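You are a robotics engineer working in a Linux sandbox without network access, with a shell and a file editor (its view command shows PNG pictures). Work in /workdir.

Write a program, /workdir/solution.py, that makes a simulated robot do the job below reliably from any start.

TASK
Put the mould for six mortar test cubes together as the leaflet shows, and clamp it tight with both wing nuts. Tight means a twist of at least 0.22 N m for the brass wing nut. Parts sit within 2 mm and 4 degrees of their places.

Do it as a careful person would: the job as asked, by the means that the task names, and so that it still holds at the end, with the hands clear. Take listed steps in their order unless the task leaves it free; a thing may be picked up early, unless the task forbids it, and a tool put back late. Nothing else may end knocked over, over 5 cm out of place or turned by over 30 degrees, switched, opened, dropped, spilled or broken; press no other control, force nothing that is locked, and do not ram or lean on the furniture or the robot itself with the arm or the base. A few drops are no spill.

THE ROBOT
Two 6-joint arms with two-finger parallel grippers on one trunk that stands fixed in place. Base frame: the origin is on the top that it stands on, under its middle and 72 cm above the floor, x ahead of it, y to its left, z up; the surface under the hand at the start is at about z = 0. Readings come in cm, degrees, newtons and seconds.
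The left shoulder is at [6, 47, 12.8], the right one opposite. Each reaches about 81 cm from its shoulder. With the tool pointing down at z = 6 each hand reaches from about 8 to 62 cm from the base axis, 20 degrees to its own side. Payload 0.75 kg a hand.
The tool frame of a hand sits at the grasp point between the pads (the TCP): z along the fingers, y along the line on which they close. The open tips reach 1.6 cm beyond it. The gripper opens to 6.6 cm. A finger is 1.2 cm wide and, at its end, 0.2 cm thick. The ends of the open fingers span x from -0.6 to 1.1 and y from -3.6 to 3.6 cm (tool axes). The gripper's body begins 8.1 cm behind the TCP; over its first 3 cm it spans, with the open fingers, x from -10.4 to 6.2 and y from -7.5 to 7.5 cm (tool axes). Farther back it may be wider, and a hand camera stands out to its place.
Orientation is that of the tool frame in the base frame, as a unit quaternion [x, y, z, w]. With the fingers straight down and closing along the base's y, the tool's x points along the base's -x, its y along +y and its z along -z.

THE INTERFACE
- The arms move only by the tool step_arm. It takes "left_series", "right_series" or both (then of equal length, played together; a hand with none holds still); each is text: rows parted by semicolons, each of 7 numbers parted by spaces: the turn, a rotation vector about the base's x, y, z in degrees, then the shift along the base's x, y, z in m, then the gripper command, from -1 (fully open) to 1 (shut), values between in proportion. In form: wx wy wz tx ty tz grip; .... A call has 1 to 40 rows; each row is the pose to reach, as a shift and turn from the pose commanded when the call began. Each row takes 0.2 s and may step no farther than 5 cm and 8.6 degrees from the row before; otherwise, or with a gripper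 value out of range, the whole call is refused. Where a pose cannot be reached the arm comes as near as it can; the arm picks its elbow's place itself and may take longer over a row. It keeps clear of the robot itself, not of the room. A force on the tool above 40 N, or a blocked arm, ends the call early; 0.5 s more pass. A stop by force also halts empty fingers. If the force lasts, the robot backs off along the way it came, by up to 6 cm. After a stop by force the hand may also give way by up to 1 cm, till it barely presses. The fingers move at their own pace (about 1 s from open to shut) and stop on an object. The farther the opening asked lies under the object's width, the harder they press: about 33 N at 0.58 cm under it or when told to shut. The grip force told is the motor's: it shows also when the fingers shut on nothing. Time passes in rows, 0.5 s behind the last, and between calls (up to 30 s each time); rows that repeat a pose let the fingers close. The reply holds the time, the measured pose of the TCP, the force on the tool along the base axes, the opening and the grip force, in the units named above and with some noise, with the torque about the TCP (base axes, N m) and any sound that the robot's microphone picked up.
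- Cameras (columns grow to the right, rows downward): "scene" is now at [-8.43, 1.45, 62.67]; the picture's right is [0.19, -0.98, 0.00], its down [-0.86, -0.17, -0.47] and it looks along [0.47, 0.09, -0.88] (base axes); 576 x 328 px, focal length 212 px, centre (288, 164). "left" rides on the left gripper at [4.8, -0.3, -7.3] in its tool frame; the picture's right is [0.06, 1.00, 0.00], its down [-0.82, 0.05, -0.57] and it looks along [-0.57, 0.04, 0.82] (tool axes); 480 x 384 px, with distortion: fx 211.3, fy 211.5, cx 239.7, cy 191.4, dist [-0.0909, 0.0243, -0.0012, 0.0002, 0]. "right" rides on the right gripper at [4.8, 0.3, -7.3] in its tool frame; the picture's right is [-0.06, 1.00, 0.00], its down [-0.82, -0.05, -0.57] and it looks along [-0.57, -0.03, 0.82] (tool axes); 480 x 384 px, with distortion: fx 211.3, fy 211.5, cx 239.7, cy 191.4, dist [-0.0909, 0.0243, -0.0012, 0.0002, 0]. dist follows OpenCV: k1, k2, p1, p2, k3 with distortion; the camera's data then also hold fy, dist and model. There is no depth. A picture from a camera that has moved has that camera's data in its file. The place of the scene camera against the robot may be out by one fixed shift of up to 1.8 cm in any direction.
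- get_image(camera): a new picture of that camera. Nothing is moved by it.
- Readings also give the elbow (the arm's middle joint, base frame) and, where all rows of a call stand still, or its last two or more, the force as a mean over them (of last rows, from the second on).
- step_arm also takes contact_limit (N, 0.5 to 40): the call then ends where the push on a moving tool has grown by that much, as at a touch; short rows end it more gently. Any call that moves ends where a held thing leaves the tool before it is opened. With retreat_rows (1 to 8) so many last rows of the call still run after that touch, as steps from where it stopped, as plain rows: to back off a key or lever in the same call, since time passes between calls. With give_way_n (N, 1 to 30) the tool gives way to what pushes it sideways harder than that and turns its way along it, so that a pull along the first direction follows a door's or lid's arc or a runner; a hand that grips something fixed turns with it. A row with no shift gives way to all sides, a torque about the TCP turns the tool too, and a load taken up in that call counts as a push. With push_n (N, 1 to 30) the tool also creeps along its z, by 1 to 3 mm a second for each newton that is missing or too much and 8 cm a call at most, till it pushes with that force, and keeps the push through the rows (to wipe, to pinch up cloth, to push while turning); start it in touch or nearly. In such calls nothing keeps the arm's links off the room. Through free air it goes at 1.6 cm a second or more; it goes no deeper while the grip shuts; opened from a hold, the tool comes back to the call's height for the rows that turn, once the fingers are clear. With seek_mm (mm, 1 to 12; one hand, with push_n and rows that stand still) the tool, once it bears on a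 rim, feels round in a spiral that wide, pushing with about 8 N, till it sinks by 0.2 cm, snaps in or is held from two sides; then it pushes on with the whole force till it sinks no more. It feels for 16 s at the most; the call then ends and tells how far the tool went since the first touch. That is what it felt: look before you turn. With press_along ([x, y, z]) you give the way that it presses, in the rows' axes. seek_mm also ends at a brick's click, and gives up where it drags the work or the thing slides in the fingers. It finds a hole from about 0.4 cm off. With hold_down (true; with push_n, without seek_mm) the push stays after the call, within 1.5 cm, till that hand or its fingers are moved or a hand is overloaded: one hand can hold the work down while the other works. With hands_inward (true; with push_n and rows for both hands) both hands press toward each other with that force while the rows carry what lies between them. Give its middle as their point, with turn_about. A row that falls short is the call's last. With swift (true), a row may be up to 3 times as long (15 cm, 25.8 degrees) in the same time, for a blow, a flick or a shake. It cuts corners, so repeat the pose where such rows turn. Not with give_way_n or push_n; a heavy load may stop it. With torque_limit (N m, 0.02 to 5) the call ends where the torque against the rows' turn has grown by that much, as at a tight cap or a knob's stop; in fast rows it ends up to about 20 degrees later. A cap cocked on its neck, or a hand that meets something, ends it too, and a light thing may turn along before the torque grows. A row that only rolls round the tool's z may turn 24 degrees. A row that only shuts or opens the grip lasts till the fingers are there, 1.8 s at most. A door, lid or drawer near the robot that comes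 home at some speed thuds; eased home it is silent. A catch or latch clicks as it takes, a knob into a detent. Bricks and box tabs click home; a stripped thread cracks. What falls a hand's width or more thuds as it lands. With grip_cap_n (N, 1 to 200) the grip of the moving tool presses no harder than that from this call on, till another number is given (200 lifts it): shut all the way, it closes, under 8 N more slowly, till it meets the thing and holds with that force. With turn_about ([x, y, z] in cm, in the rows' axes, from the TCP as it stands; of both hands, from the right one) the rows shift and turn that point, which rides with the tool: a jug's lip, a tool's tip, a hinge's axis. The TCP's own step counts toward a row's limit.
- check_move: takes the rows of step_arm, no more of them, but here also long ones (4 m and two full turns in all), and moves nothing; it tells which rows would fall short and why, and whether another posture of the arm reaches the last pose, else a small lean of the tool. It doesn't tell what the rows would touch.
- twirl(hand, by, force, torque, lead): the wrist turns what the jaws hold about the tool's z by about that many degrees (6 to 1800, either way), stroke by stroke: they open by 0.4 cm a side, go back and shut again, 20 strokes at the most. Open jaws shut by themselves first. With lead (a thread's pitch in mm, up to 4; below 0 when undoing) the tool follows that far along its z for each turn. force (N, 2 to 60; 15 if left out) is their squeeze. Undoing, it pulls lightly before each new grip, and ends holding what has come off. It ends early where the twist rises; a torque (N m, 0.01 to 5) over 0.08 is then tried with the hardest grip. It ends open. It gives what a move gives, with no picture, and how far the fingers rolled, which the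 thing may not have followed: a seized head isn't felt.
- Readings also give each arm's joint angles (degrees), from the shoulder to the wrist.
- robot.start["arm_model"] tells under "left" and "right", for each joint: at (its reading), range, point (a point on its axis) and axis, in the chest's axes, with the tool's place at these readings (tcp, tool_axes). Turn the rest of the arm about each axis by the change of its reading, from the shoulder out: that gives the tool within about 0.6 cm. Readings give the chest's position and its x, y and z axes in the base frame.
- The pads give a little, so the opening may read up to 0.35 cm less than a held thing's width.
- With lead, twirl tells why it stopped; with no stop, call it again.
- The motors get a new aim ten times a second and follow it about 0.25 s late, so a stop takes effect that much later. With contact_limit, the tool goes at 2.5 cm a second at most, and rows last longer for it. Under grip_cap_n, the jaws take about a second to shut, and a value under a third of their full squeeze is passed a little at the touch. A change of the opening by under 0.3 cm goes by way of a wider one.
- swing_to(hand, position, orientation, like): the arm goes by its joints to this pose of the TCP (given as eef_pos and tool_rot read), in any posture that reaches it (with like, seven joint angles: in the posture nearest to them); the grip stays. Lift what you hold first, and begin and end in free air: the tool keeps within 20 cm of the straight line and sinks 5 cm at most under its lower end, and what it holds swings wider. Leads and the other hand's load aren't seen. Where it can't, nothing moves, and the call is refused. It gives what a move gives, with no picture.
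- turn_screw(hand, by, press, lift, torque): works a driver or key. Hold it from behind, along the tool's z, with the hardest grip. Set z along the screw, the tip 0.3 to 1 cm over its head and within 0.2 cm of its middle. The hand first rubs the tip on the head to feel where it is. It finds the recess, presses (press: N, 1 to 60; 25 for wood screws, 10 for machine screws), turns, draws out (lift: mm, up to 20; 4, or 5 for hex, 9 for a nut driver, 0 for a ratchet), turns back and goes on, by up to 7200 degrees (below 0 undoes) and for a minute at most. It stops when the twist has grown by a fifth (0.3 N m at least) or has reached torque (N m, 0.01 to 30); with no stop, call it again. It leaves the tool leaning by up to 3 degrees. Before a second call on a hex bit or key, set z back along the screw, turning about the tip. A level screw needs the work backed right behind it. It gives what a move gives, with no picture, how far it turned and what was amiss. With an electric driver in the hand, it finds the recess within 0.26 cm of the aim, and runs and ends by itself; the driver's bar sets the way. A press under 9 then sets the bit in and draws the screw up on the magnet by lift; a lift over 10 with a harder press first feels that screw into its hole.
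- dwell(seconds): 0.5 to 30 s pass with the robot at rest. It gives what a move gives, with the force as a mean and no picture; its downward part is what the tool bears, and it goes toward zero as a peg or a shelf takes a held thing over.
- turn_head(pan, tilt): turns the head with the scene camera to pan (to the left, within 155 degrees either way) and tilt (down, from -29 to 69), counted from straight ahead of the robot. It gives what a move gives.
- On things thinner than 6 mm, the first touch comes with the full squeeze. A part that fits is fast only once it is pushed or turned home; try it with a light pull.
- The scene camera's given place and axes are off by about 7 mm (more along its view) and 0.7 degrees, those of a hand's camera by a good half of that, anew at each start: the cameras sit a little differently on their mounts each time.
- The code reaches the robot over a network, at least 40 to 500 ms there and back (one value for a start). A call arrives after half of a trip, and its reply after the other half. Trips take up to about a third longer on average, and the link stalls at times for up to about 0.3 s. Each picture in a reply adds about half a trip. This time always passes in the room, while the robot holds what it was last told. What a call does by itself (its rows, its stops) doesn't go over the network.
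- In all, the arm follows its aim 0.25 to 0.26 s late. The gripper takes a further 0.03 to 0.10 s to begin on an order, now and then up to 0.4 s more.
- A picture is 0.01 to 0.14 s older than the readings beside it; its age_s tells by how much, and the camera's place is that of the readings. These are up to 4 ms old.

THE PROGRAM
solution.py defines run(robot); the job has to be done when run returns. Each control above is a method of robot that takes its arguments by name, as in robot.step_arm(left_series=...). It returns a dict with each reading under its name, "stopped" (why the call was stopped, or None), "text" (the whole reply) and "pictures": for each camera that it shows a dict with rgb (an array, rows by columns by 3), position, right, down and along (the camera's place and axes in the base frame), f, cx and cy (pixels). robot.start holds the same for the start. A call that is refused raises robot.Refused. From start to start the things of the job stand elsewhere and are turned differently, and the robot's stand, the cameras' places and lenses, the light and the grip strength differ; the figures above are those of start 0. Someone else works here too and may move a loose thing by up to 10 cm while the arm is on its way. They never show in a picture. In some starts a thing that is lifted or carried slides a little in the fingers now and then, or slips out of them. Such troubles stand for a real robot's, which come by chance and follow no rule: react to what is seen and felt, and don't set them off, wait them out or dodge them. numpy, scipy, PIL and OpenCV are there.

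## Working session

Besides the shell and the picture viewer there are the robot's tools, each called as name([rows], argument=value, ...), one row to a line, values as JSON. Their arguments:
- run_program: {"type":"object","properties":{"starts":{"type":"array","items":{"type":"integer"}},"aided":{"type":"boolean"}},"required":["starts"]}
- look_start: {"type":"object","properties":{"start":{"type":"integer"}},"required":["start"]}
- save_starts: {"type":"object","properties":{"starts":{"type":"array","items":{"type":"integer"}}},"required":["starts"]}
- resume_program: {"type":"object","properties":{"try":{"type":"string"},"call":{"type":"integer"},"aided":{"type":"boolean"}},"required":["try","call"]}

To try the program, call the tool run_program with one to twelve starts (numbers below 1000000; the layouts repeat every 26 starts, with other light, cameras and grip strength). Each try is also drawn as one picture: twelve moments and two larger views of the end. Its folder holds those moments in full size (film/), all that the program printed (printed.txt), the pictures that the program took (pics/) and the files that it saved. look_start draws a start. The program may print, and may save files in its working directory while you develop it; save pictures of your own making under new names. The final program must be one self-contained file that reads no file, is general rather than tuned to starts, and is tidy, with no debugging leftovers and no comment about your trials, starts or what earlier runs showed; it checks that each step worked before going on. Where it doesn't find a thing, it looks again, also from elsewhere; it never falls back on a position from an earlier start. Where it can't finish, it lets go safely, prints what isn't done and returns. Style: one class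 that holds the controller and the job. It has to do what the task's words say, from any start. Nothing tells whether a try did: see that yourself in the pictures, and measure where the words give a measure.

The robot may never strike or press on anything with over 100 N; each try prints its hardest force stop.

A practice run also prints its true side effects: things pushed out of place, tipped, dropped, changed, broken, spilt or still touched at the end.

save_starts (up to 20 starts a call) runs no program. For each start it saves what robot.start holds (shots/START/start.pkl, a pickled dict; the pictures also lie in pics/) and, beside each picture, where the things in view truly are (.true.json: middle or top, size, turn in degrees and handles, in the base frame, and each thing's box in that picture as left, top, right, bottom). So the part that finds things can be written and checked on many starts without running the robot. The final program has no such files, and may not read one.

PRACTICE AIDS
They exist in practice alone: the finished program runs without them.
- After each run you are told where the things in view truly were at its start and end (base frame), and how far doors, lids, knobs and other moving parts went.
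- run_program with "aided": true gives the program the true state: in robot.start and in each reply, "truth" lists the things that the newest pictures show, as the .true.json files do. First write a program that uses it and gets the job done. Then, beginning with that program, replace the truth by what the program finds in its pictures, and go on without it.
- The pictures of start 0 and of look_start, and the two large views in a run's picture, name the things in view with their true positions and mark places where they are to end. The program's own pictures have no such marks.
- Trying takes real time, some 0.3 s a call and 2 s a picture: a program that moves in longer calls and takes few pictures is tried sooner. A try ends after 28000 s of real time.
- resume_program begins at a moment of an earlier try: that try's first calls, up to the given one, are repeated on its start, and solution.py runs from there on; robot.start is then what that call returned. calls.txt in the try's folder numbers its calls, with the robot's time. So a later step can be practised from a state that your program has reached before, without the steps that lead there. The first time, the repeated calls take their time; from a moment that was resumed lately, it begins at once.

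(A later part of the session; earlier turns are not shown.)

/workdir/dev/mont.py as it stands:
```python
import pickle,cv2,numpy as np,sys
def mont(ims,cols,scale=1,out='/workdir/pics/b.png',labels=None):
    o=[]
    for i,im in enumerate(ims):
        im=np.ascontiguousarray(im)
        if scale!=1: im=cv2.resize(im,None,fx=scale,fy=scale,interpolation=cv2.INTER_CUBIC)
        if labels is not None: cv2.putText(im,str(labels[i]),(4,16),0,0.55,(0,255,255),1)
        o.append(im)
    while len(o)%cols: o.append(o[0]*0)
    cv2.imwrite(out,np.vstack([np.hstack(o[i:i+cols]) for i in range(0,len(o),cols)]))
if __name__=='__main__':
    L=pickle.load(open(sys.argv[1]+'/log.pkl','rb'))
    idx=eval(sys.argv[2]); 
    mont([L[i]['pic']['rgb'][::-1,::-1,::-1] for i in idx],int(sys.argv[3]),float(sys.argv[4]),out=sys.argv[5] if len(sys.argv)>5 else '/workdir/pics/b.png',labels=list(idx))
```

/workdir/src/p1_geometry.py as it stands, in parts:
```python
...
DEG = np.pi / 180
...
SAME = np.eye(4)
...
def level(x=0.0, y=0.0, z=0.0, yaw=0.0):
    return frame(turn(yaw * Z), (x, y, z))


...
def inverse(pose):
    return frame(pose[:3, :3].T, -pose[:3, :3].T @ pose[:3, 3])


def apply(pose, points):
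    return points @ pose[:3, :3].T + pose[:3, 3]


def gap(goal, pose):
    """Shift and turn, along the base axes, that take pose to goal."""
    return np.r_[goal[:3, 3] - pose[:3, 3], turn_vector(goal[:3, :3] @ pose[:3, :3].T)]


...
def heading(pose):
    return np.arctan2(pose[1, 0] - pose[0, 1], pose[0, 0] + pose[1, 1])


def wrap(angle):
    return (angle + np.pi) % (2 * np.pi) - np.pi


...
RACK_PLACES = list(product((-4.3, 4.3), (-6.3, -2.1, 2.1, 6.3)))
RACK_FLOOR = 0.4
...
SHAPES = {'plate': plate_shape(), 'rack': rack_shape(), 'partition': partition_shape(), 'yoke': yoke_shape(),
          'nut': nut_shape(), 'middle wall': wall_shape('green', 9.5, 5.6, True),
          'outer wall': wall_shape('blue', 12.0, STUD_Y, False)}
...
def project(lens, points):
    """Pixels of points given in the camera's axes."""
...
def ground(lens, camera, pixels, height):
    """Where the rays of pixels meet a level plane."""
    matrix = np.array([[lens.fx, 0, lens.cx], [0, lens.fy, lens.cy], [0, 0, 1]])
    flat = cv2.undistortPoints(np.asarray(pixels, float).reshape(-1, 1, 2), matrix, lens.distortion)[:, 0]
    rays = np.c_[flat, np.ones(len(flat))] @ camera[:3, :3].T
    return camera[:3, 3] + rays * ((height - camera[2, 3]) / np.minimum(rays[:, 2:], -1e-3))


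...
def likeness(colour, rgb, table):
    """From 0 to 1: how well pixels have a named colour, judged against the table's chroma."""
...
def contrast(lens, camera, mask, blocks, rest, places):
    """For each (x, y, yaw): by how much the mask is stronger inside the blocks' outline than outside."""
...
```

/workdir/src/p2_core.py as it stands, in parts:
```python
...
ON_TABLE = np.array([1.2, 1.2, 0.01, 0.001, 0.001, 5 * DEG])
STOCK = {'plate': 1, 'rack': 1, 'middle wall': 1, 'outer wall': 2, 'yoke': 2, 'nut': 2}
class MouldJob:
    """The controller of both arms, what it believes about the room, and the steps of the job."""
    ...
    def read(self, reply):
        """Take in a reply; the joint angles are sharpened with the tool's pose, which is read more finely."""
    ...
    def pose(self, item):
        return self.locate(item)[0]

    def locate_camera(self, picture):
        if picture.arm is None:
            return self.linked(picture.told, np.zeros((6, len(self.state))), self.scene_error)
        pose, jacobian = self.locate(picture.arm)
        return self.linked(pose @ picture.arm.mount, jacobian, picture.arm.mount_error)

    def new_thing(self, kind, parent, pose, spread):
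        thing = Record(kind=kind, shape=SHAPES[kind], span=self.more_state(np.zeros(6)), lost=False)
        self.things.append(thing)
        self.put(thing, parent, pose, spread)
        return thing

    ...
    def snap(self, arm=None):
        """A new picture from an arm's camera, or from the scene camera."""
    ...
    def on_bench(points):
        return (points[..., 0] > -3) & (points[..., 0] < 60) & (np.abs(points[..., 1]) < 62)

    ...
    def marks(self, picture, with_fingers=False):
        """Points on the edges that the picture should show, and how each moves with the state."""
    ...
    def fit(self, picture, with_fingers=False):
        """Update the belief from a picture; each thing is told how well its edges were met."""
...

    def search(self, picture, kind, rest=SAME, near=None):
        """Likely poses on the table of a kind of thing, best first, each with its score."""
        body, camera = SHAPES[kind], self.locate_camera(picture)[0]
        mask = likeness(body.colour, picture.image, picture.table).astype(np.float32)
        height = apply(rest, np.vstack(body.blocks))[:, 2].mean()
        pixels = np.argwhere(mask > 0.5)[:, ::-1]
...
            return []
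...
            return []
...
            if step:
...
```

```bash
        mask = cv2.GaussianBlur(np.pad(mask[1:-1, 1:-1], 1), (0, 0), 0.7)
        if not len(pixels):
            return []
        seeds = ground(picture.lens, camera, pixels[self.random.integers(len(pixels), size=20000)], height)
        seeds = seeds[self.on_bench(seeds) & (True if near is None else np.hypot(*(seeds[:, :2] - near[:2]).T) < 18)]
        if not len(seeds):
            return []
        places = np.c_[seeds[:4000, :2], self.random.uniform(-np.pi, np.pi, len(seeds[:4000]))]
        size = np.array([1, 1, 1.5 / body.high[:2].max()])
        for step in (1.5, 1.0, 0.6, 0.4, 0.25, 0.15, 0):
            scores = contrast(picture.lens, camera, mask, body.blocks, rest, places) * self.on_bench(places)
            best, left = [], np.argsort(-scores)
            while len(left) and len(best) < 14:
                best.append(left[0])
                left = left[np.hypot(*(places[left, :2] - places[left[0], :2]).T) > 2.2]
            places = places[best]
            if step:
                jitter = self.random.normal(size=(70, len(best), 3)) * step * size
                places = np.vstack([places, *(places + jitter)])
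        return [(scores[i], level(*place[:2], 0, wrap(2 * place[2]) / 2) @ rest) for i, place in zip(best, places)]

E
cat > /workdir/dev/t9.py <<'E'
import sys,pickle,json,time
exec(open('/workdir/src/p1_geometry.py').read()+open('/workdir/src/p2_core.py').read())
np.set_printoptions(precision=2,suppress=True,linewidth=200,floatmode='fixed')
K={'mould base':'plate','outer mould wall':'outer wall','middle mould wall':'middle wall','mould yoke':'yoke','brass wing nut':'nut'}
for n in eval(sys.argv[1]):
    st=pickle.load(open(f'/workdir/shots/{n}/start.pkl','rb')); t=json.load(open(f'/workdir/shots/{n}/pics/000_scene.true.json'))['things']
    rb=Record(start=st,get_image=lambda camera:st); J=MouldJob(rb); pic=J.snap(); t0=time.time(); line=f'{n}'
    for kind,c in STOCK.items():
        tr=[a['centre'][:2] for a in t if K.get(a['name'])==kind] or [np.mean([a['centre'][:2] for a in t if 'partition' in a['name']],0)]
        f=J.search(pic,kind)[:c+2]
        line+=f' |{kind[:3]} '+' '.join('%.2f/%.1f'%(s,min(np.hypot(*(T[:2,3]-p)) for p in tr)) for s,T in f)
    print(line,'%.1fs'%(time.time()-t0))
E
cd /workdir; OMP_NUM_THREADS=1 python3 dev/t9.py 'range(26)'
```

```text
0 |pla 0.97/1.7 0.63/7.9 0.61/2.7 |rac 0.46/20.0 0.40/57.7 0.39/25.8 |mid 1.00/1.8 0.73/3.2 0.73/2.6 |out 0.72/1.8 0.71/1.7 0.56/2.2 0.54/2.1 |yok 1.00/1.7 1.00/1.7 0.73/4.6 0.73/1.6 |nut 0.69/1.4 0.67/79.3 0.67/80.8 0.63/72.4 3.6s
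1 |pla 0.95/1.7 0.69/7.6 0.64/2.4 |rac 0.43/28.8 0.42/16.4 0.41/60.0 |mid 0.99/1.3 0.75/1.8 0.73/3.2 |out 1.00/1.2 0.99/1.6 0.79/1.8 0.77/3.2 |yok 1.00/3.0 1.00/3.3 0.79/4.6 0.76/3.2 |nut 0.66/1.4 0.63/1.5 0.57/83.0 0.33/1.7 3.4s
2 |pla 0.98/0.7 0.74/6.0 0.68/50.2 |rac 0.47/18.4 0.45/13.9 0.43/30.4 |mid 1.00/0.4 0.73/2.0 0.71/2.5 |out 0.99/0.3 0.99/0.5 0.79/1.9 0.77/2.4 |yok 1.00/1.5 1.00/1.4 0.79/3.7 0.77/3.5 |nut 0.84/0.3 0.79/0.2 0.63/76.7 0.61/78.8 3.2s
3 |pla 0.96/2.6 0.65/4.2 0.65/45.9 |rac 0.43/20.9 0.43/33.1 0.40/60.2 |mid 1.00/3.4 0.82/5.5 0.79/1.5 |out 0.99/3.3 0.99/3.3 0.80/5.5 0.78/1.0 |yok 1.00/2.0 1.00/2.1 0.76/3.3 0.74/3.2 |nut 0.81/2.7 0.78/2.4 0.62/66.0 0.62/67.6 3.2s
4 |pla 0.93/2.7 0.66/3.9 0.62/6.1 |rac 0.44/19.4 0.43/59.8 0.41/31.5 |mid 0.85/4.0 0.65/5.5 0.64/4.0 |out 0.97/3.3 0.95/2.8 0.79/4.5 0.76/3.5 |yok 1.00/2.9 1.00/2.7 0.76/5.1 0.75/4.9 |nut 0.78/2.4 0.67/86.5 0.66/2.7 0.64/85.1 3.0s
5 |pla 0.98/1.0 0.66/7.9 0.62/3.3 |rac 0.45/30.4 0.43/18.5 0.42/65.8 |mid 0.99/1.0 0.72/1.3 0.72/3.2 |out 0.99/0.9 0.99/0.7 0.79/2.7 0.77/3.0 |yok 1.00/1.0 1.00/1.0 0.75/2.9 0.74/2.0 |nut 0.79/1.0 0.78/0.7 0.61/77.5 0.60/78.8 3.3s
6 |pla 0.96/0.9 0.72/6.1 0.63/3.0 |rac 0.48/13.3 0.45/17.5 0.44/29.9 |mid 0.99/1.1 0.72/2.7 0.72/2.3 |out 0.98/1.3 0.98/0.9 0.78/2.6 0.77/2.5 |yok 1.00/1.3 1.00/1.2 0.79/3.5 0.78/3.4 |nut 0.79/0.7 0.78/0.6 0.73/86.4 0.71/84.1 2.9s
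7 |pla 0.97/1.1 0.73/5.0 0.66/9.8 |rac 0.47/19.8 0.46/32.0 0.40/23.5 |mid 1.00/1.6 0.72/1.3 0.71/3.7 |out 1.00/1.7 1.00/1.8 0.78/0.9 0.77/4.1 |yok 1.00/1.1 1.00/1.1 0.74/2.1 0.73/3.7 |nut 0.84/1.5 0.81/1.3 0.62/72.6 0.61/73.3 3.4s
8 |pla 0.98/1.6 0.74/4.2 0.68/8.6 |rac 0.46/19.4 0.43/31.6 0.42/63.1 |mid 1.00/1.9 0.82/4.0 0.75/0.8 |out 0.82/1.7 0.80/1.8 0.66/4.1 0.63/2.6 |yok 1.00/1.4 1.00/1.5 0.73/2.6 0.73/2.9 |nut 0.83/1.8 0.82/1.8 0.72/78.3 0.69/77.1 3.3s
9 |pla 0.96/2.3 0.65/5.5 0.64/5.1 |rac 0.42/32.0 0.42/19.3 0.41/61.6 |mid 0.99/3.8 0.78/5.8 0.74/2.3 |out 1.00/3.5 1.00/3.7 0.86/5.6 0.82/5.1 |yok 1.00/1.8 1.00/1.9 0.77/4.1 0.76/3.9 |nut 0.83/2.8 0.82/2.6 0.62/77.4 0.61/78.4 3.2s
10 |pla 0.96/1.6 0.70/5.5 0.61/5.2 |rac 0.45/18.8 0.43/31.4 0.43/14.4 |mid 0.99/2.5 0.71/2.4 0.71/4.0 |out 0.89/2.3 0.87/2.1 0.67/3.9 0.66/2.6 |yok 1.00/1.2 1.00/1.2 0.79/3.4 0.78/3.4 |nut 0.78/1.6 0.74/1.6 0.61/75.2 0.60/76.0 3.0s
11 |pla 0.92/1.5 0.67/8.2 0.63/2.6 |rac 0.46/20.2 0.44/31.7 0.40/60.9 |mid 0.97/2.6 0.73/4.1 0.70/2.4 |out 0.87/2.1 0.82/2.0 0.71/3.8 0.67/3.8 |yok 1.00/0.8 1.00/1.0 0.73/1.4 0.73/1.3 |nut 0.75/1.9 0.70/86.0 0.69/2.0 0.66/83.4 3.2s
12 |pla 0.94/0.8 0.68/7.8 0.63/5.2 |rac 0.43/17.8 0.41/60.2 0.39/13.4 |mid 0.99/0.5 0.73/2.3 0.72/2.2 |out 0.98/0.7 0.98/0.4 0.78/2.1 0.78/2.5 |yok 1.00/1.3 1.00/1.5 0.75/1.8 0.74/4.0 |nut 0.76/0.8 0.72/0.9 0.60/69.6 0.60/70.9 2.9s
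13 |pla 0.95/2.5 0.64/56.4 0.60/8.3 |rac 0.43/18.6 0.41/30.4 0.39/76.4 |mid 1.00/2.9 0.87/4.4 0.78/2.5 |out 1.00/3.2 1.00/2.6 0.85/4.4 0.85/3.7 |yok 1.00/2.8 1.00/2.7 0.81/4.8 0.77/4.8 |nut 0.81/2.1 0.78/1.8 0.62/80.6 0.61/81.7 3.3s
14 |pla 0.97/2.1 0.69/8.7 0.62/2.8 |rac 0.46/19.3 0.44/31.6 0.41/41.0 |mid 1.00/2.0 0.73/3.7 0.71/2.4 |out 0.99/1.9 0.99/1.8 0.78/3.0 0.78/3.1 |yok 1.00/2.6 1.00/2.5 0.76/4.6 0.75/2.8 |nut 0.84/1.8 0.80/1.7 0.61/80.5 0.60/81.8 3.3s
15 |pla 0.95/1.2 0.75/5.7 0.67/10.4 |rac 0.49/11.8 0.45/16.2 0.42/28.8 |mid 0.99/1.4 0.80/3.0 0.74/2.1 |out 0.99/1.6 0.98/1.3 0.79/3.1 0.78/1.9 |yok 1.00/1.9 1.00/1.8 0.78/3.7 0.75/1.4 |nut 0.78/0.6 0.77/0.8 0.70/79.0 0.69/77.5 3.3s
16 |pla 0.96/1.1 0.67/8.9 0.65/54.2 |rac 0.43/31.5 0.43/19.1 0.41/71.3 |mid 1.00/1.7 0.77/3.3 0.76/2.1 |out 0.99/1.5 0.98/1.4 0.80/2.9 0.77/2.5 |yok 1.00/1.0 1.00/1.3 0.76/3.0 0.75/2.2 |nut 0.73/0.8 0.67/87.9 0.65/0.9 0.62/81.0 3.3s
17 |pla 0.94/0.7 0.63/6.6 0.62/1.7 |rac 0.42/19.1 0.41/30.8 0.39/75.3 |mid 0.99/0.3 0.73/2.2 0.73/2.3 |out 0.96/0.3 0.93/0.5 0.77/2.2 0.74/2.5 |yok 1.00/1.2 1.00/1.2 0.74/2.9 0.73/2.4 |nut 0.75/0.4 0.74/0.7 0.71/85.2 0.68/83.2 2.9s
18 |pla 0.92/0.9 0.66/4.5 0.63/1.5 |rac 0.42/32.8 0.42/20.8 0.39/79.4 |mid 0.99/1.9 0.72/2.1 0.72/3.6 |out 0.87/1.7 0.86/1.6 0.74/3.8 0.67/1.3 |yok 1.00/0.5 1.00/0.6 0.77/2.7 0.76/2.8 |nut 0.73/1.0 0.73/1.6 0.59/79.5 0.59/81.7 3.0s
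19 |pla 0.98/0.3 0.70/5.4 0.67/55.4 |rac 0.47/13.7 0.44/29.8 0.44/17.9 |mid 0.99/0.3 0.78/2.1 0.76/2.3 |out 0.99/0.4 0.99/0.3 0.79/2.4 0.78/2.0 |yok 1.00/0.6 1.00/0.7 0.74/3.0 0.74/3.2 |nut 0.83/0.2 0.78/0.1 0.72/82.7 0.69/81.2 3.5s
20 |pla 0.98/2.2 0.69/51.4 0.65/7.5 |rac 0.91/2.3 0.64/4.5 0.46/18.9 |mid 1.00/2.1 0.76/3.3 0.73/2.9 |out 1.00/2.1 1.00/2.3 0.77/3.8 0.77/3.1 |yok 1.00/2.1 1.00/2.3 0.77/0.5 0.75/4.5 |nut 0.81/1.9 0.80/2.0 0.63/76.1 0.62/78.6 3.5s
21 |pla 0.96/0.5 0.75/6.5 0.64/49.1 |rac 0.48/13.0 0.42/17.1 0.41/29.7 |mid 1.00/0.4 0.74/2.3 0.72/2.2 |out 0.99/0.1 0.98/0.4 0.76/2.2 0.76/3.2 |yok 1.00/1.7 0.98/1.2 0.78/2.1 0.76/3.5 |nut 0.80/0.3 0.78/0.4 0.61/70.1 0.60/70.4 3.3s
22 |pla 0.97/2.7 0.72/8.0 0.63/12.6 |rac 0.45/30.2 0.43/17.6 0.39/19.7 |mid 1.00/2.6 0.74/3.4 0.73/3.5 |out 0.99/2.4 0.99/2.3 0.79/3.3 0.78/3.4 |yok 1.00/3.0 1.00/3.4 0.79/5.2 0.77/5.0 |nut 0.82/2.1 0.82/2.5 0.65/79.2 0.63/79.6 3.2s
23 |pla 0.96/3.0 0.69/3.8 0.66/54.0 |rac 0.47/15.5 0.45/19.7 0.44/32.5 |mid 0.99/4.0 0.77/6.2 0.71/2.3 |out 0.91/4.5 0.90/3.7 0.75/5.2 0.72/2.4 |yok 1.00/2.5 1.00/2.6 0.75/4.7 0.74/4.4 |nut 0.78/3.3 0.76/2.9 0.59/67.6 0.59/68.7 3.3s
24 |pla 0.97/0.6 0.65/70.0 0.65/2.8 |rac 0.46/31.2 0.46/19.0 0.41/46.5 |mid 1.00/0.5 0.74/1.9 0.74/2.6 |out 1.00/0.4 1.00/0.4 0.79/2.6 0.79/2.5 |yok 1.00/0.7 1.00/0.7 0.73/2.5 0.73/2.5 |nut 0.83/0.6 0.75/0.5 0.71/86.7 0.70/85.2 3.3s
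25 |pla 0.98/2.6 0.66/9.7 0.63/2.7 |rac 0.45/19.0 0.43/31.4 0.40/75.4 |mid 0.75/3.2 0.61/4.6 0.60/4.2 |out 0.98/2.3 0.89/2.5 0.79/3.6 0.78/3.6 |yok 1.00/3.2 1.00/3.2 0.74/1.1 0.74/5.1 |nut 0.79/2.2 0.73/2.2 0.62/82.5 0.61/83.6 3.7s
```

```bash
cd /workdir/src; python3 - <<'E'
s=open('p2_core.py').read()
a=s.index('    def search(')
s=s[:a]+'''    def search(self, picture, kind, rest=SAME, near=None):
        """Likely poses on the table of a kind of thing, best first, each with its score."""
        body, camera = SHAPES[kind], self.locate_camera(picture)[0]
        mask = likeness(body.colour, picture.image, picture.table).astype(np.float32)
        middles = apply(rest, np.mean(body.blocks, 1))
        solid = mask > 0.5
        if len(middles) > 1:
            width = round(6.5 * picture.lens.fx / max(camera[2, 3], 10) / 2) | 1
            thick = cv2.morphologyEx(solid.astype(np.uint8), cv2.MORPH_OPEN, np.ones((width, width), np.uint8))
            solid &= cv2.dilate(thick, np.ones((width, width), np.uint8)) == 0
        pixels = np.argwhere(solid)[:, ::-1]
        if not len(pixels):
            return []
        mask = cv2.GaussianBlur(np.pad(mask[1:-1, 1:-1], 1), (0, 0), 0.7)
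        seeds = ground(picture.lens, camera, self.random.choice(pixels, 30000), middles[:, 2].mean())
        seeds = seeds[self.on_bench(seeds) & (near is None or np.hypot(*(seeds[:, :2] - near[:2]).T) < 20)][:4000]
        if not len(seeds):
            return []
        yaws = self.random.uniform(-np.pi, np.pi, (len(seeds), 1))
        places = np.c_[(seeds - Rotation.from_rotvec(yaws * Z).apply(self.random.choice(middles, len(seeds))))[:, :2], yaws]
        size = np.array([1, 1, 1.5 / body.high[:2].max()])
        for step in (1.5, 1.0, 0.6, 0.4, 0.25, 0.15, 0):
            scores = contrast(picture.lens, camera, mask, body.blocks, rest, places) * self.on_bench(places)
            best, left = [], np.argsort(-scores)
            while len(left) and len(best) < 14:
                best.append(left[0])
                left = left[np.hypot(*(places[left, :2] - places[left[0], :2]).T) > 2.2]
            places = places[best]
            if step:
                jitter = self.random.normal(size=(70, len(best), 3)) * step * size
                places = np.vstack([places, *(places + jitter)])
        return [(scores[i], level(*place[:2], 0, wrap(2 * place[2]) / 2) @ rest) for i, place in zip(best, places)]

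'''
open('p2_core.py','w').write(s)
E
cd /workdir; sed -i "s/for kind,c in STOCK.items():/for kind,c in [('rack',1),('nut',2)]:/" dev/t9.py; OMP_NUM_THREADS=1 python3 dev/t9.py 'range(40)'
```

```text
0 |rac 0.84/1.9 0.67/4.8 0.62/4.5 |nut 0.70/1.4 0.68/80.8 0.67/79.2 0.61/1.9 1.7s
1 |rac 0.80/2.8 0.64/7.0 0.54/2.0 |nut 0.66/1.3 0.63/1.5 0.35/1.2 0.32/1.9 1.5s
2 |rac 0.85/1.4 0.66/4.8 0.59/4.1 |nut 0.84/0.4 0.79/0.2 0.44/2.2 0.37/2.3 1.7s
3 |rac 0.87/1.8 0.68/2.5 0.59/6.0 |nut 0.80/2.7 0.78/2.4 0.42/4.9 0.26/1.5 1.8s
4 |rac 0.81/3.1 0.65/5.4 0.58/5.1 |nut 0.78/2.4 0.67/86.7 0.65/2.7 0.64/85.1 2.0s
5 |rac 0.86/1.1 0.67/5.2 0.61/3.2 |nut 0.79/0.9 0.78/0.7 0.38/2.0 0.38/1.7 1.8s
6 |rac 0.87/1.5 0.70/5.1 0.58/3.8 |nut 0.79/0.8 0.78/0.5 0.73/86.3 0.70/83.9 1.6s
7 |rac 0.88/1.0 0.70/3.3 0.61/5.1 |nut 0.85/1.4 0.81/1.3 0.44/3.5 0.38/3.5 1.6s
8 |rac 0.89/1.4 0.71/2.9 0.64/5.7 |nut 0.83/1.8 0.82/1.7 0.72/78.2 0.69/77.2 1.5s
9 |rac 0.88/2.2 0.70/4.6 0.61/5.0 |nut 0.83/2.8 0.82/2.5 0.48/5.0 0.47/4.3 1.5s
10 |rac 0.86/1.6 0.68/4.4 0.63/4.7 |nut 0.78/1.6 0.74/1.6 0.40/3.8 0.31/3.6 1.4s
11 |rac 0.83/0.9 0.67/4.5 0.60/4.1 |nut 0.75/1.9 0.70/85.9 0.69/2.0 0.66/83.4 1.6s
12 |rac 0.87/1.2 0.69/5.4 0.59/3.2 |nut 0.76/0.7 0.72/1.0 0.35/2.3 0.31/1.9 1.6s
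13 |rac 0.86/2.9 0.68/6.3 0.62/3.7 |nut 0.81/2.1 0.79/1.8 0.43/3.3 0.35/3.1 1.9s
14 |rac 0.82/2.7 0.65/5.9 0.59/4.1 |nut 0.84/1.9 0.80/1.7 0.47/2.9 0.43/2.9 1.9s
15 |rac 0.83/1.8 0.71/3.4 0.67/5.7 |nut 0.78/0.6 0.77/0.9 0.71/79.0 0.69/77.6 1.6s
16 |rac 0.86/1.4 0.69/5.4 0.63/3.2 |nut 0.73/0.8 0.67/87.9 0.65/0.9 0.59/83.6 1.4s
17 |rac 0.83/1.2 0.67/5.1 0.58/3.5 |nut 0.75/0.4 0.74/0.7 0.70/85.4 0.68/83.2 1.4s
18 |rac 0.80/0.7 0.64/4.2 0.59/4.4 |nut 0.73/1.4 0.73/1.0 0.41/3.5 0.39/3.2 1.7s
19 |rac 0.86/0.2 0.69/4.1 0.66/4.3 |nut 0.83/0.2 0.79/0.3 0.72/82.9 0.69/81.2 1.8s
20 |rac 0.91/2.4 0.72/5.1 0.64/4.5 |nut 0.81/2.0 0.81/1.9 0.45/3.2 0.36/3.0 1.5s
21 |rac 0.83/1.2 0.67/5.5 0.54/3.1 |nut 0.80/0.3 0.79/0.3 0.43/2.3 0.35/1.9 1.4s
22 |rac 0.88/3.0 0.70/6.6 0.61/3.4 |nut 0.82/2.1 0.82/2.4 0.45/3.1 0.44/3.9 1.6s
23 |rac 0.79/2.7 0.62/3.5 0.56/6.2 |nut 0.79/3.2 0.76/2.7 0.40/5.4 0.31/2.9 1.9s
24 |rac 0.85/0.7 0.68/4.9 0.62/3.5 |nut 0.83/0.5 0.75/0.5 0.71/86.7 0.70/85.2 1.6s
25 |rac 0.85/3.3 0.67/6.2 0.60/4.4 |nut 0.79/2.2 0.74/2.3 0.42/3.5 0.34/3.2 1.3s
26 |rac 0.84/2.8 0.67/4.7 0.61/5.4 |nut 0.75/2.5 0.72/2.4 0.71/80.6 0.67/78.9 1.3s
27 |rac 0.86/2.6 0.68/6.5 0.60/2.9 |nut 0.67/1.6 0.63/1.6 0.32/2.6 0.29/2.4 1.3s
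28 |rac 0.86/1.4 0.69/5.1 0.60/3.9 |nut 0.82/1.6 0.74/1.5 0.43/3.5 0.40/3.3 1.2s
29 |rac 0.86/2.6 0.68/6.6 0.60/2.6 |nut 0.75/1.7 0.75/1.8 0.43/2.3 0.34/4.0 1.3s
30 |rac 0.84/2.4 0.67/5.8 0.62/3.7 |nut 0.85/1.4 0.74/2.0 0.71/87.5 0.69/85.3 1.3s
31 |rac 0.83/1.1 0.65/4.0 0.59/4.8 |nut 0.75/1.6 0.74/1.2 0.35/3.8 0.33/3.4 1.3s
32 |rac 0.85/1.1 0.68/5.1 0.59/3.6 |nut 0.84/0.5 0.80/0.3 0.71/86.3 0.68/84.4 1.4s
33 |rac 0.85/1.5 0.67/3.3 0.59/5.4 |nut 0.81/1.9 0.73/1.5 0.35/2.8 0.34/3.7 1.3s
34 |rac 0.86/1.4 0.69/5.0 0.60/3.8 |nut 0.82/1.6 0.79/1.7 0.66/78.1 0.61/78.8 1.4s
35 |rac 0.88/0.5 0.71/4.3 0.60/4.3 |nut 0.82/1.4 0.79/1.5 0.44/2.6 0.40/3.3 1.6s
36 |rac 0.88/0.8 0.69/3.6 0.64/4.9 |nut 0.82/1.0 0.77/1.2 0.44/3.1 0.44/3.0 1.5s
37 |rac 0.88/1.9 0.71/4.8 0.65/4.4 |nut 0.84/1.4 0.81/1.2 0.72/86.9 0.70/84.2 1.4s
38 |rac 0.84/0.6 0.67/3.7 0.57/4.7 |nut 0.83/1.3 0.75/1.4 0.42/3.5 0.29/3.4 1.5s
39 |rac 0.80/1.7 0.62/2.6 0.58/5.7 |nut 0.74/1.4 0.70/1.0 0.33/3.6 0.30/3.1 1.4s
```

```bash
cd /workdir; cat > /tmp/a.py <<'E'
import sys,pickle,json,time
sys.path.insert(0,'/workdir/dev')
from mont import mont
exec(open('/workdir/src/p1_geometry.py').read()+open('/workdir/src/p2_core.py').read())
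ims=[]
for n in (4,0):
    st=pickle.load(open(f'/workdir/shots/{n}/start.pkl','rb'))
    rb=Record(start=st,get_image=lambda camera:st); J=MouldJob(rb); pic=J.snap()
    im=st['pictures']['scene']['rgb'][...,::-1].copy()
    for s,T in J.search(pic,'nut')[:4]: cv2.circle(im,tuple(project(pic.lens,apply(inverse(pic.told),T[:3,3])).astype(int)),9,(255,0,255))
    ims+=[im,np.dstack([likeness(c,pic.image,pic.table)*255 for c in('grey','brass','red')]).astype(np.uint8)]
mont(ims,2,1.3,'/workdir/pics/a.png')
E
python3 /tmp/a.py
```

```text
(no output)
```

View /workdir/pics/a.png

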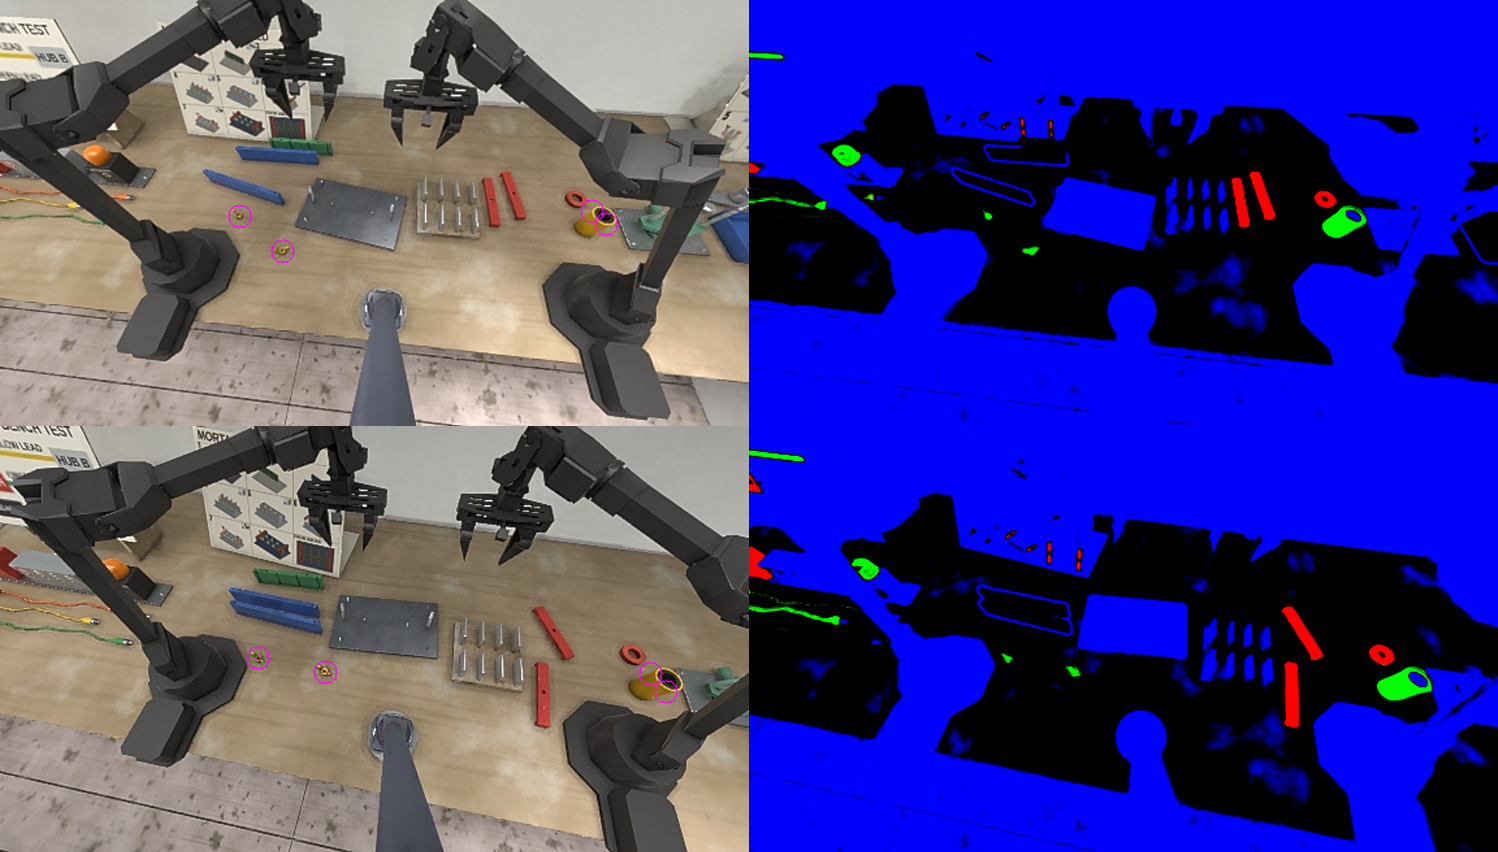

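```bash
cd /workdir/src; python3 - <<'E'
s=open('p2_core.py').read()
a=s.index("        solid = mask > 0.5\n"); b=s.index("        pixels = np.argwhere(solid)")
s=s[:a]+'''        solid = (mask > 0.5).astype(np.uint8)
        if kind == 'rack':
            brush = np.ones((round(3.3 * picture.lens.fx / max(camera[2, 3], 10)) | 1,) * 2, np.uint8)
            solid[cv2.dilate(cv2.morphologyEx(solid, cv2.MORPH_OPEN, brush), brush) > 0] = 0
        if kind == 'nut':
            _, blobs, sizes, centres = cv2.connectedComponentsWithStats(solid)
            depths = apply(inverse(camera), ground(picture.lens, camera, np.nan_to_num(centres), 1))[:, 2]
            solid[(sizes[:, cv2.CC_STAT_AREA] * (depths / picture.lens.fx) ** 2 > 16)[blobs]] = 0
'''+s[b:]
open('p2_core.py','w').write(s)
E
cd /workdir; sed -i "s/\[('rack',1),('nut',2)\]/[('nut',2)]/" dev/t9.py; OMP_NUM_THREADS=1 python3 dev/t9.py 'range(40)' | cut -c1-50 | paste - - -
cat > dev/viz.py <<'E'
import cv2,numpy as np
def overlay(M,J,pic,k=2,fingers=False,rot=True):
    m=J.marks(pic,fingers); im=cv2.resize((255*(pic.image[...,::-1]/255).clip(0,1)**.8).astype(np.uint8),None,fx=k,fy=k,interpolation=cv2.INTER_CUBIC)
    if len(m.owner):
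        o,s=M['edge_peaks'](pic,m,3); e,w=M['nearest_edges'](o,s,np.zeros(len(o)),.7)
        for p,t in zip(m.pixel,w): cv2.circle(im,tuple(np.rint(((p+.5)*k-.5)*8).astype(int)),7 if k<3 else 9,(0,255,0) if t>.4 else (255,0,255),-1,cv2.LINE_AA,3)
    return np.ascontiguousarray(im[::-1,::-1]) if pic.arm and rot else im
E
cat > dev/t10.py <<'E'
import sys,pickle,json,time
sys.path.insert(0,'/workdir/dev')
from mont import mont
from viz import overlay
exec(open('/workdir/src/p1_geometry.py').read()+open('/workdir/src/p2_core.py').read())
np.set_printoptions(precision=2,suppress=True,linewidth=200,floatmode='fixed')
n=int(sys.argv[1])
st=pickle.load(open(f'/workdir/runs/006_start{n}/start.pkl','rb')); L=[l for l in pickle.load(open(f'/workdir/runs/006_start{n}/log.pkl','rb')) if l['cam']]
cur=[st]; rb=Record(start=st,get_image=lambda camera:cur[0]); J=MouldJob(rb); pic=J.snap()
for kind,c in STOCK.items():
    for s,T in J.search(pic,kind)[:c]:
        t=J.new_thing(kind,None,T,ON_TABLE*[2,2,1,1,1,5 if kind=='nut' else 1])
        if kind=='rack':
            for x,y in RACK_PLACES: J.new_thing('partition',t,level(x,y,RACK_FLOOR),[.03,.03,.01,.01,.002,.01])
J.fit(pic); ims=[]
print('scene',J.state[J.scene_error]*[1,1,1,57,57,57],' '.join('%s%.2f/%d'%(t.kind[:2],t.support,t.shown) for t in J.things))
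cv2.imwrite('/workdir/pics/b.png',overlay(globals(),J,pic,3))
seen={'left':0,'right':0}
for l in [l for l in L if l['tag']=='wander'][::2]:
    cur[0]={'pictures':{l['cam']:l['pic']}}; J.read(l['read']); arm=J.arms[l['cam']]; t0=time.time(); pic=J.snap(arm); T0=J.locate_camera(pic)[0]
    f=seen[arm.name]<2; seen[arm.name]+=1
    J.fit(pic,f); dt=time.time()-t0
    print(l['cam'][0],'%.1fs'%dt,'jump',gap(J.locate_camera(pic)[0],T0)*[1,1,1,57,57,57],'dq',J.state[arm.offsets]/DEG,'m',J.state[arm.mount_error][:3],' '.join('%s%.0f'%(t.kind[0],10*t.support) for t in J.things if t.shown>8))
    ims.append(overlay(globals(),J,pic,2,f))
for t in J.things: print(t.kind,J.pose(t)[:3,3],'%.1f'%(heading(J.pose(t))/DEG),end='; ')
print([(t['name'][:9],t['centre'][:2],t['yaw']) for t in st['truth']])
mont([ims[i] for i in (0,3,7,9)],2,.85,'/workdir/pics/a.png')
E
OMP_NUM_THREADS=1 python3 dev/t10.py 5
```

```text
0 |nut 0.70/1.4 0.61/1.8 0.35/3.0 0.23/2.0 0.3s	1 |nut 0.65/1.4 0.63/1.4 0.33/1.4 0.32/1.9 0.3s	2 |nut 0.84/0.4 0.79/0.2 0.48/2.1 0.38/2.3 0.3s
3 |nut 0.80/2.7 0.78/2.4 0.42/4.9 0.29/1.3 0.3s	4 |nut 0.78/2.5 0.66/2.7 0.41/3.5 0.23/0.7 0.3s	5 |nut 0.79/0.9 0.78/0.8 0.43/1.8 0.38/1.6 0.4s
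6 |nut 0.79/0.7 0.78/0.6 0.45/2.3 0.40/2.2 0.3s	7 |nut 0.84/1.5 0.80/1.2 0.40/3.4 0.38/3.5 0.3s	8 |nut 0.82/1.8 0.82/1.7 0.47/3.9 0.32/4.0 0.3s
9 |nut 0.83/2.8 0.82/2.6 0.50/4.2 0.47/5.0 0.3s	10 |nut 0.78/1.6 0.74/1.6 0.40/3.8 0.28/3.5 0.3s	11 |nut 0.74/1.9 0.69/2.0 0.31/1.3 0.30/1.4 0.3s
12 |nut 0.77/0.7 0.73/1.0 0.33/2.3 0.31/1.9 0.3s	13 |nut 0.81/2.1 0.79/1.8 0.44/3.3 0.35/3.1 0.3s	14 |nut 0.84/1.8 0.80/1.7 0.46/2.9 0.44/3.0 0.3s
15 |nut 0.77/0.7 0.77/0.9 0.36/1.8 0.32/1.8 0.3s	16 |nut 0.73/0.8 0.65/0.9 0.38/2.5 0.27/2.8 0.3s	17 |nut 0.76/0.4 0.75/0.7 0.38/1.8 0.38/1.5 0.3s
18 |nut 0.73/1.0 0.73/1.5 0.39/3.2 0.39/3.5 0.3s	19 |nut 0.83/0.2 0.79/0.2 0.44/2.3 0.35/2.1 0.3s	20 |nut 0.81/2.0 0.81/1.9 0.44/3.2 0.33/2.9 0.3s
21 |nut 0.81/0.3 0.79/0.4 0.41/2.3 0.36/1.9 0.4s	22 |nut 0.82/2.4 0.82/2.2 0.45/3.1 0.43/3.8 0.3s	23 |nut 0.79/3.2 0.76/2.7 0.42/5.4 0.31/4.5 0.3s
24 |nut 0.83/0.6 0.75/0.6 0.49/1.7 0.37/1.6 0.3s	25 |nut 0.79/2.3 0.74/2.2 0.41/3.5 0.30/3.2 0.3s	26 |nut 0.75/2.5 0.71/2.3 0.36/4.0 0.32/4.2 0.3s
27 |nut 0.67/1.6 0.63/1.7 0.34/2.3 0.30/2.3 0.3s	28 |nut 0.82/1.6 0.74/1.5 0.44/3.5 0.39/3.4 0.3s	29 |nut 0.75/1.6 0.74/1.7 0.43/2.3 0.38/3.9 0.3s
30 |nut 0.85/1.4 0.74/2.0 0.48/2.8 0.41/4.0 0.3s	31 |nut 0.76/1.5 0.74/1.3 0.38/3.7 0.33/3.5 0.3s	32 |nut 0.84/0.5 0.80/0.4 0.46/2.0 0.41/2.1 0.3s
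33 |nut 0.81/2.0 0.73/1.6 0.36/3.7 0.32/3.8 0.4s	34 |nut 0.82/1.7 0.79/1.8 0.44/3.2 0.35/3.1 0.3s	35 |nut 0.82/1.3 0.79/1.5 0.45/2.6 0.42/3.2 0.3s
36 |nut 0.82/1.2 0.78/1.1 0.44/2.9 0.37/3.2 0.3s	37 |nut 0.84/1.4 0.81/1.3 0.45/3.0 0.41/3.1 0.4s	38 |nut 0.83/1.5 0.75/1.4 0.34/3.6 0.34/1.3 0.4s
39 |nut 0.74/1.4 0.70/1.0 0.32/3.1 0.32/3.6 0.3s		
scene [-0.05 -0.09  0.11 -0.15  0.05 -0.02] pl0.87/83 ra0.00/0 pa0.88/10 pa0.89/8 pa0.81/10 pa0.86/10 pa0.87/10 pa0.87/10 pa0.82/10 pa0.87/9 mi0.89/52 ou0.89/67 ou0.89/71 yo0.84/33 yo0.81/33 nu0.88/18 nu0.84/16
l 0.5s jump [-0.64 -1.13 -0.00 -1.35 -2.99 -3.53] dq [ 1.85  0.30 -0.71 -2.85 -2.08 -0.74] m [-0.20 -0.09  0.15] p9 p8 p7 m9 o9
l 0.5s jump [ 0.24  0.06  0.00 -0.16 -0.01 -0.08] dq [ 1.60  0.34 -0.76 -2.78 -2.29 -1.15] m [-0.22 -0.08  0.15] p8 p9 p9 m9 o9
l 0.4s jump [-0.10 -0.01  0.01 -0.00  0.01  0.00] dq [ 1.64  0.26 -0.66 -2.79 -2.29 -1.13] m [-0.22 -0.08  0.15] p8 p9 p9 p9 p9 p9 p9 p8 y9 y8
l 0.4s jump [ 0.00  0.05 -0.05  0.07  0.01 -0.10] dq [ 1.62  0.23 -0.58 -2.77 -2.33 -1.20] m [-0.22 -0.08  0.15] p9 p8 m9 o9 o9
l 0.4s jump [-0.02  0.08  0.02  0.18  0.00  0.00] dq [ 1.54  0.09 -0.37 -2.82 -2.41 -1.29] m [-0.22 -0.08  0.15] p9 p9
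l 0.4s jump [ 0.08 -0.04 -0.05 -0.23 -0.09 -0.11] dq [ 1.46  0.16 -0.47 -2.82 -2.42 -1.43] m [-0.21 -0.08  0.15] p8 p8 p9 p9 p9 y9
l 0.4s jump [-0.02  0.01  0.02  0.09 -0.01  0.07] dq [ 1.49  0.12 -0.41 -2.84 -2.40 -1.36] m [-0.22 -0.08  0.15] p9 m9 o9
r 0.6s jump [-0.00 -0.94  0.47  1.95  5.25 -2.77] dq [-2.65 -1.12  0.77  6.23  0.22 -2.00] m [-0.02 -0.18 -0.35] p8 p7 p7 m9 o7
r 0.4s jump [ 0.29 -0.05 -0.06  0.03  0.57  0.52] dq [-2.85 -0.57 -0.03  6.31  0.92 -2.26] m [-0.09 -0.19 -0.35] p8 m8 o9 n9 n9
r 0.3s jump [-0.04 -0.03  0.01  0.14  0.02 -0.04] dq [-2.82 -0.63  0.04  6.31  0.86 -2.18] m [-0.09 -0.20 -0.35] p8 m9 o9 n8 n9
r 0.3s jump [ 0.06  0.02 -0.04  0.10  0.00 -0.20] dq [-2.85 -0.52 -0.10  6.28  0.90 -2.10] m [-0.10 -0.19 -0.35] p8 p8 m9 o9
r 0.4s jump [-0.03 -0.06  0.03  0.17  0.12  0.15] dq [-2.85 -0.53 -0.12  6.33  0.96 -2.11] m [-0.11 -0.20 -0.35] p8 m9 o8 n9 n9
r 0.4s jump [ 0.03  0.05 -0.09  0.01 -0.00  0.05] dq [-2.85 -0.50 -0.13  6.34  0.93 -2.11] m [-0.10 -0.20 -0.35] p9 p7 m9 o9
r 0.3s jump [-0.05 -0.02  0.02 -0.08  0.03 -0.03] dq [-2.84 -0.45 -0.22  6.33  0.99 -2.06] m [-0.10 -0.20 -0.35] p8 m9 o8 n8 n9
plate [30.98  0.30  0.00] -13.1; rack [ 28.80 -24.83   0.01] -0.5; partition [ 24.44 -31.09   0.40] -0.5; partition [ 24.48 -26.89   0.41] -0.5; partition [ 24.52 -22.69   0.41] -0.5; partition [ 24.60 -18.47   0.41] -0.5; partition [ 33.04 -31.16   0.40] -0.5; partition [ 33.07 -26.96   0.40] -0.5; partition [ 33.10 -22.77   0.41] -0.0; partition [ 33.12 -18.58   0.41] 0.6; middle wall [45.69 27.61  0.00] 29.9; outer wall [33.63 29.33 -0.00] -0.1; outer wall [26.74 29.81  0.00] -3.3; yoke [ 24.75 -45.56  -0.00] -23.4; yoke [ 28.15 -37.97  -0.00] 6.4; nut [11.04 21.71 -0.00] 80.1; nut [16.23 17.28  0.00] 61.4; [('mould bas', [30.4, 0.2], -103.0), ('outer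 mou', [25.8, 29.6], -93.0), ('outer mou', [32.7, 29.2], -89.0), ('middle mo', [44.8, 27.6], -60.0), ('mould par', [24.2, -18.7], -90.0), ('mould par', [24.2, -22.9], -90.0), ('mould par', [24.2, -27.1], -90.0), ('mould par', [24.2, -31.3], -90.0), ('mould par', [32.8, -18.7], -90.0), ('mould par', [32.8, -22.9], -90.0), ('mould par', [32.8, -27.1], -90.0), ('mould par', [32.8, -31.3], -90.0), ('mould yok', [28.0, -38.1], -84.0), ('mould yok', [24.7, -45.7], -113.0), ('brass win', [15.5, 17.0], -118.0), ('brass win', [10.3, 21.4], -99.0)]
```

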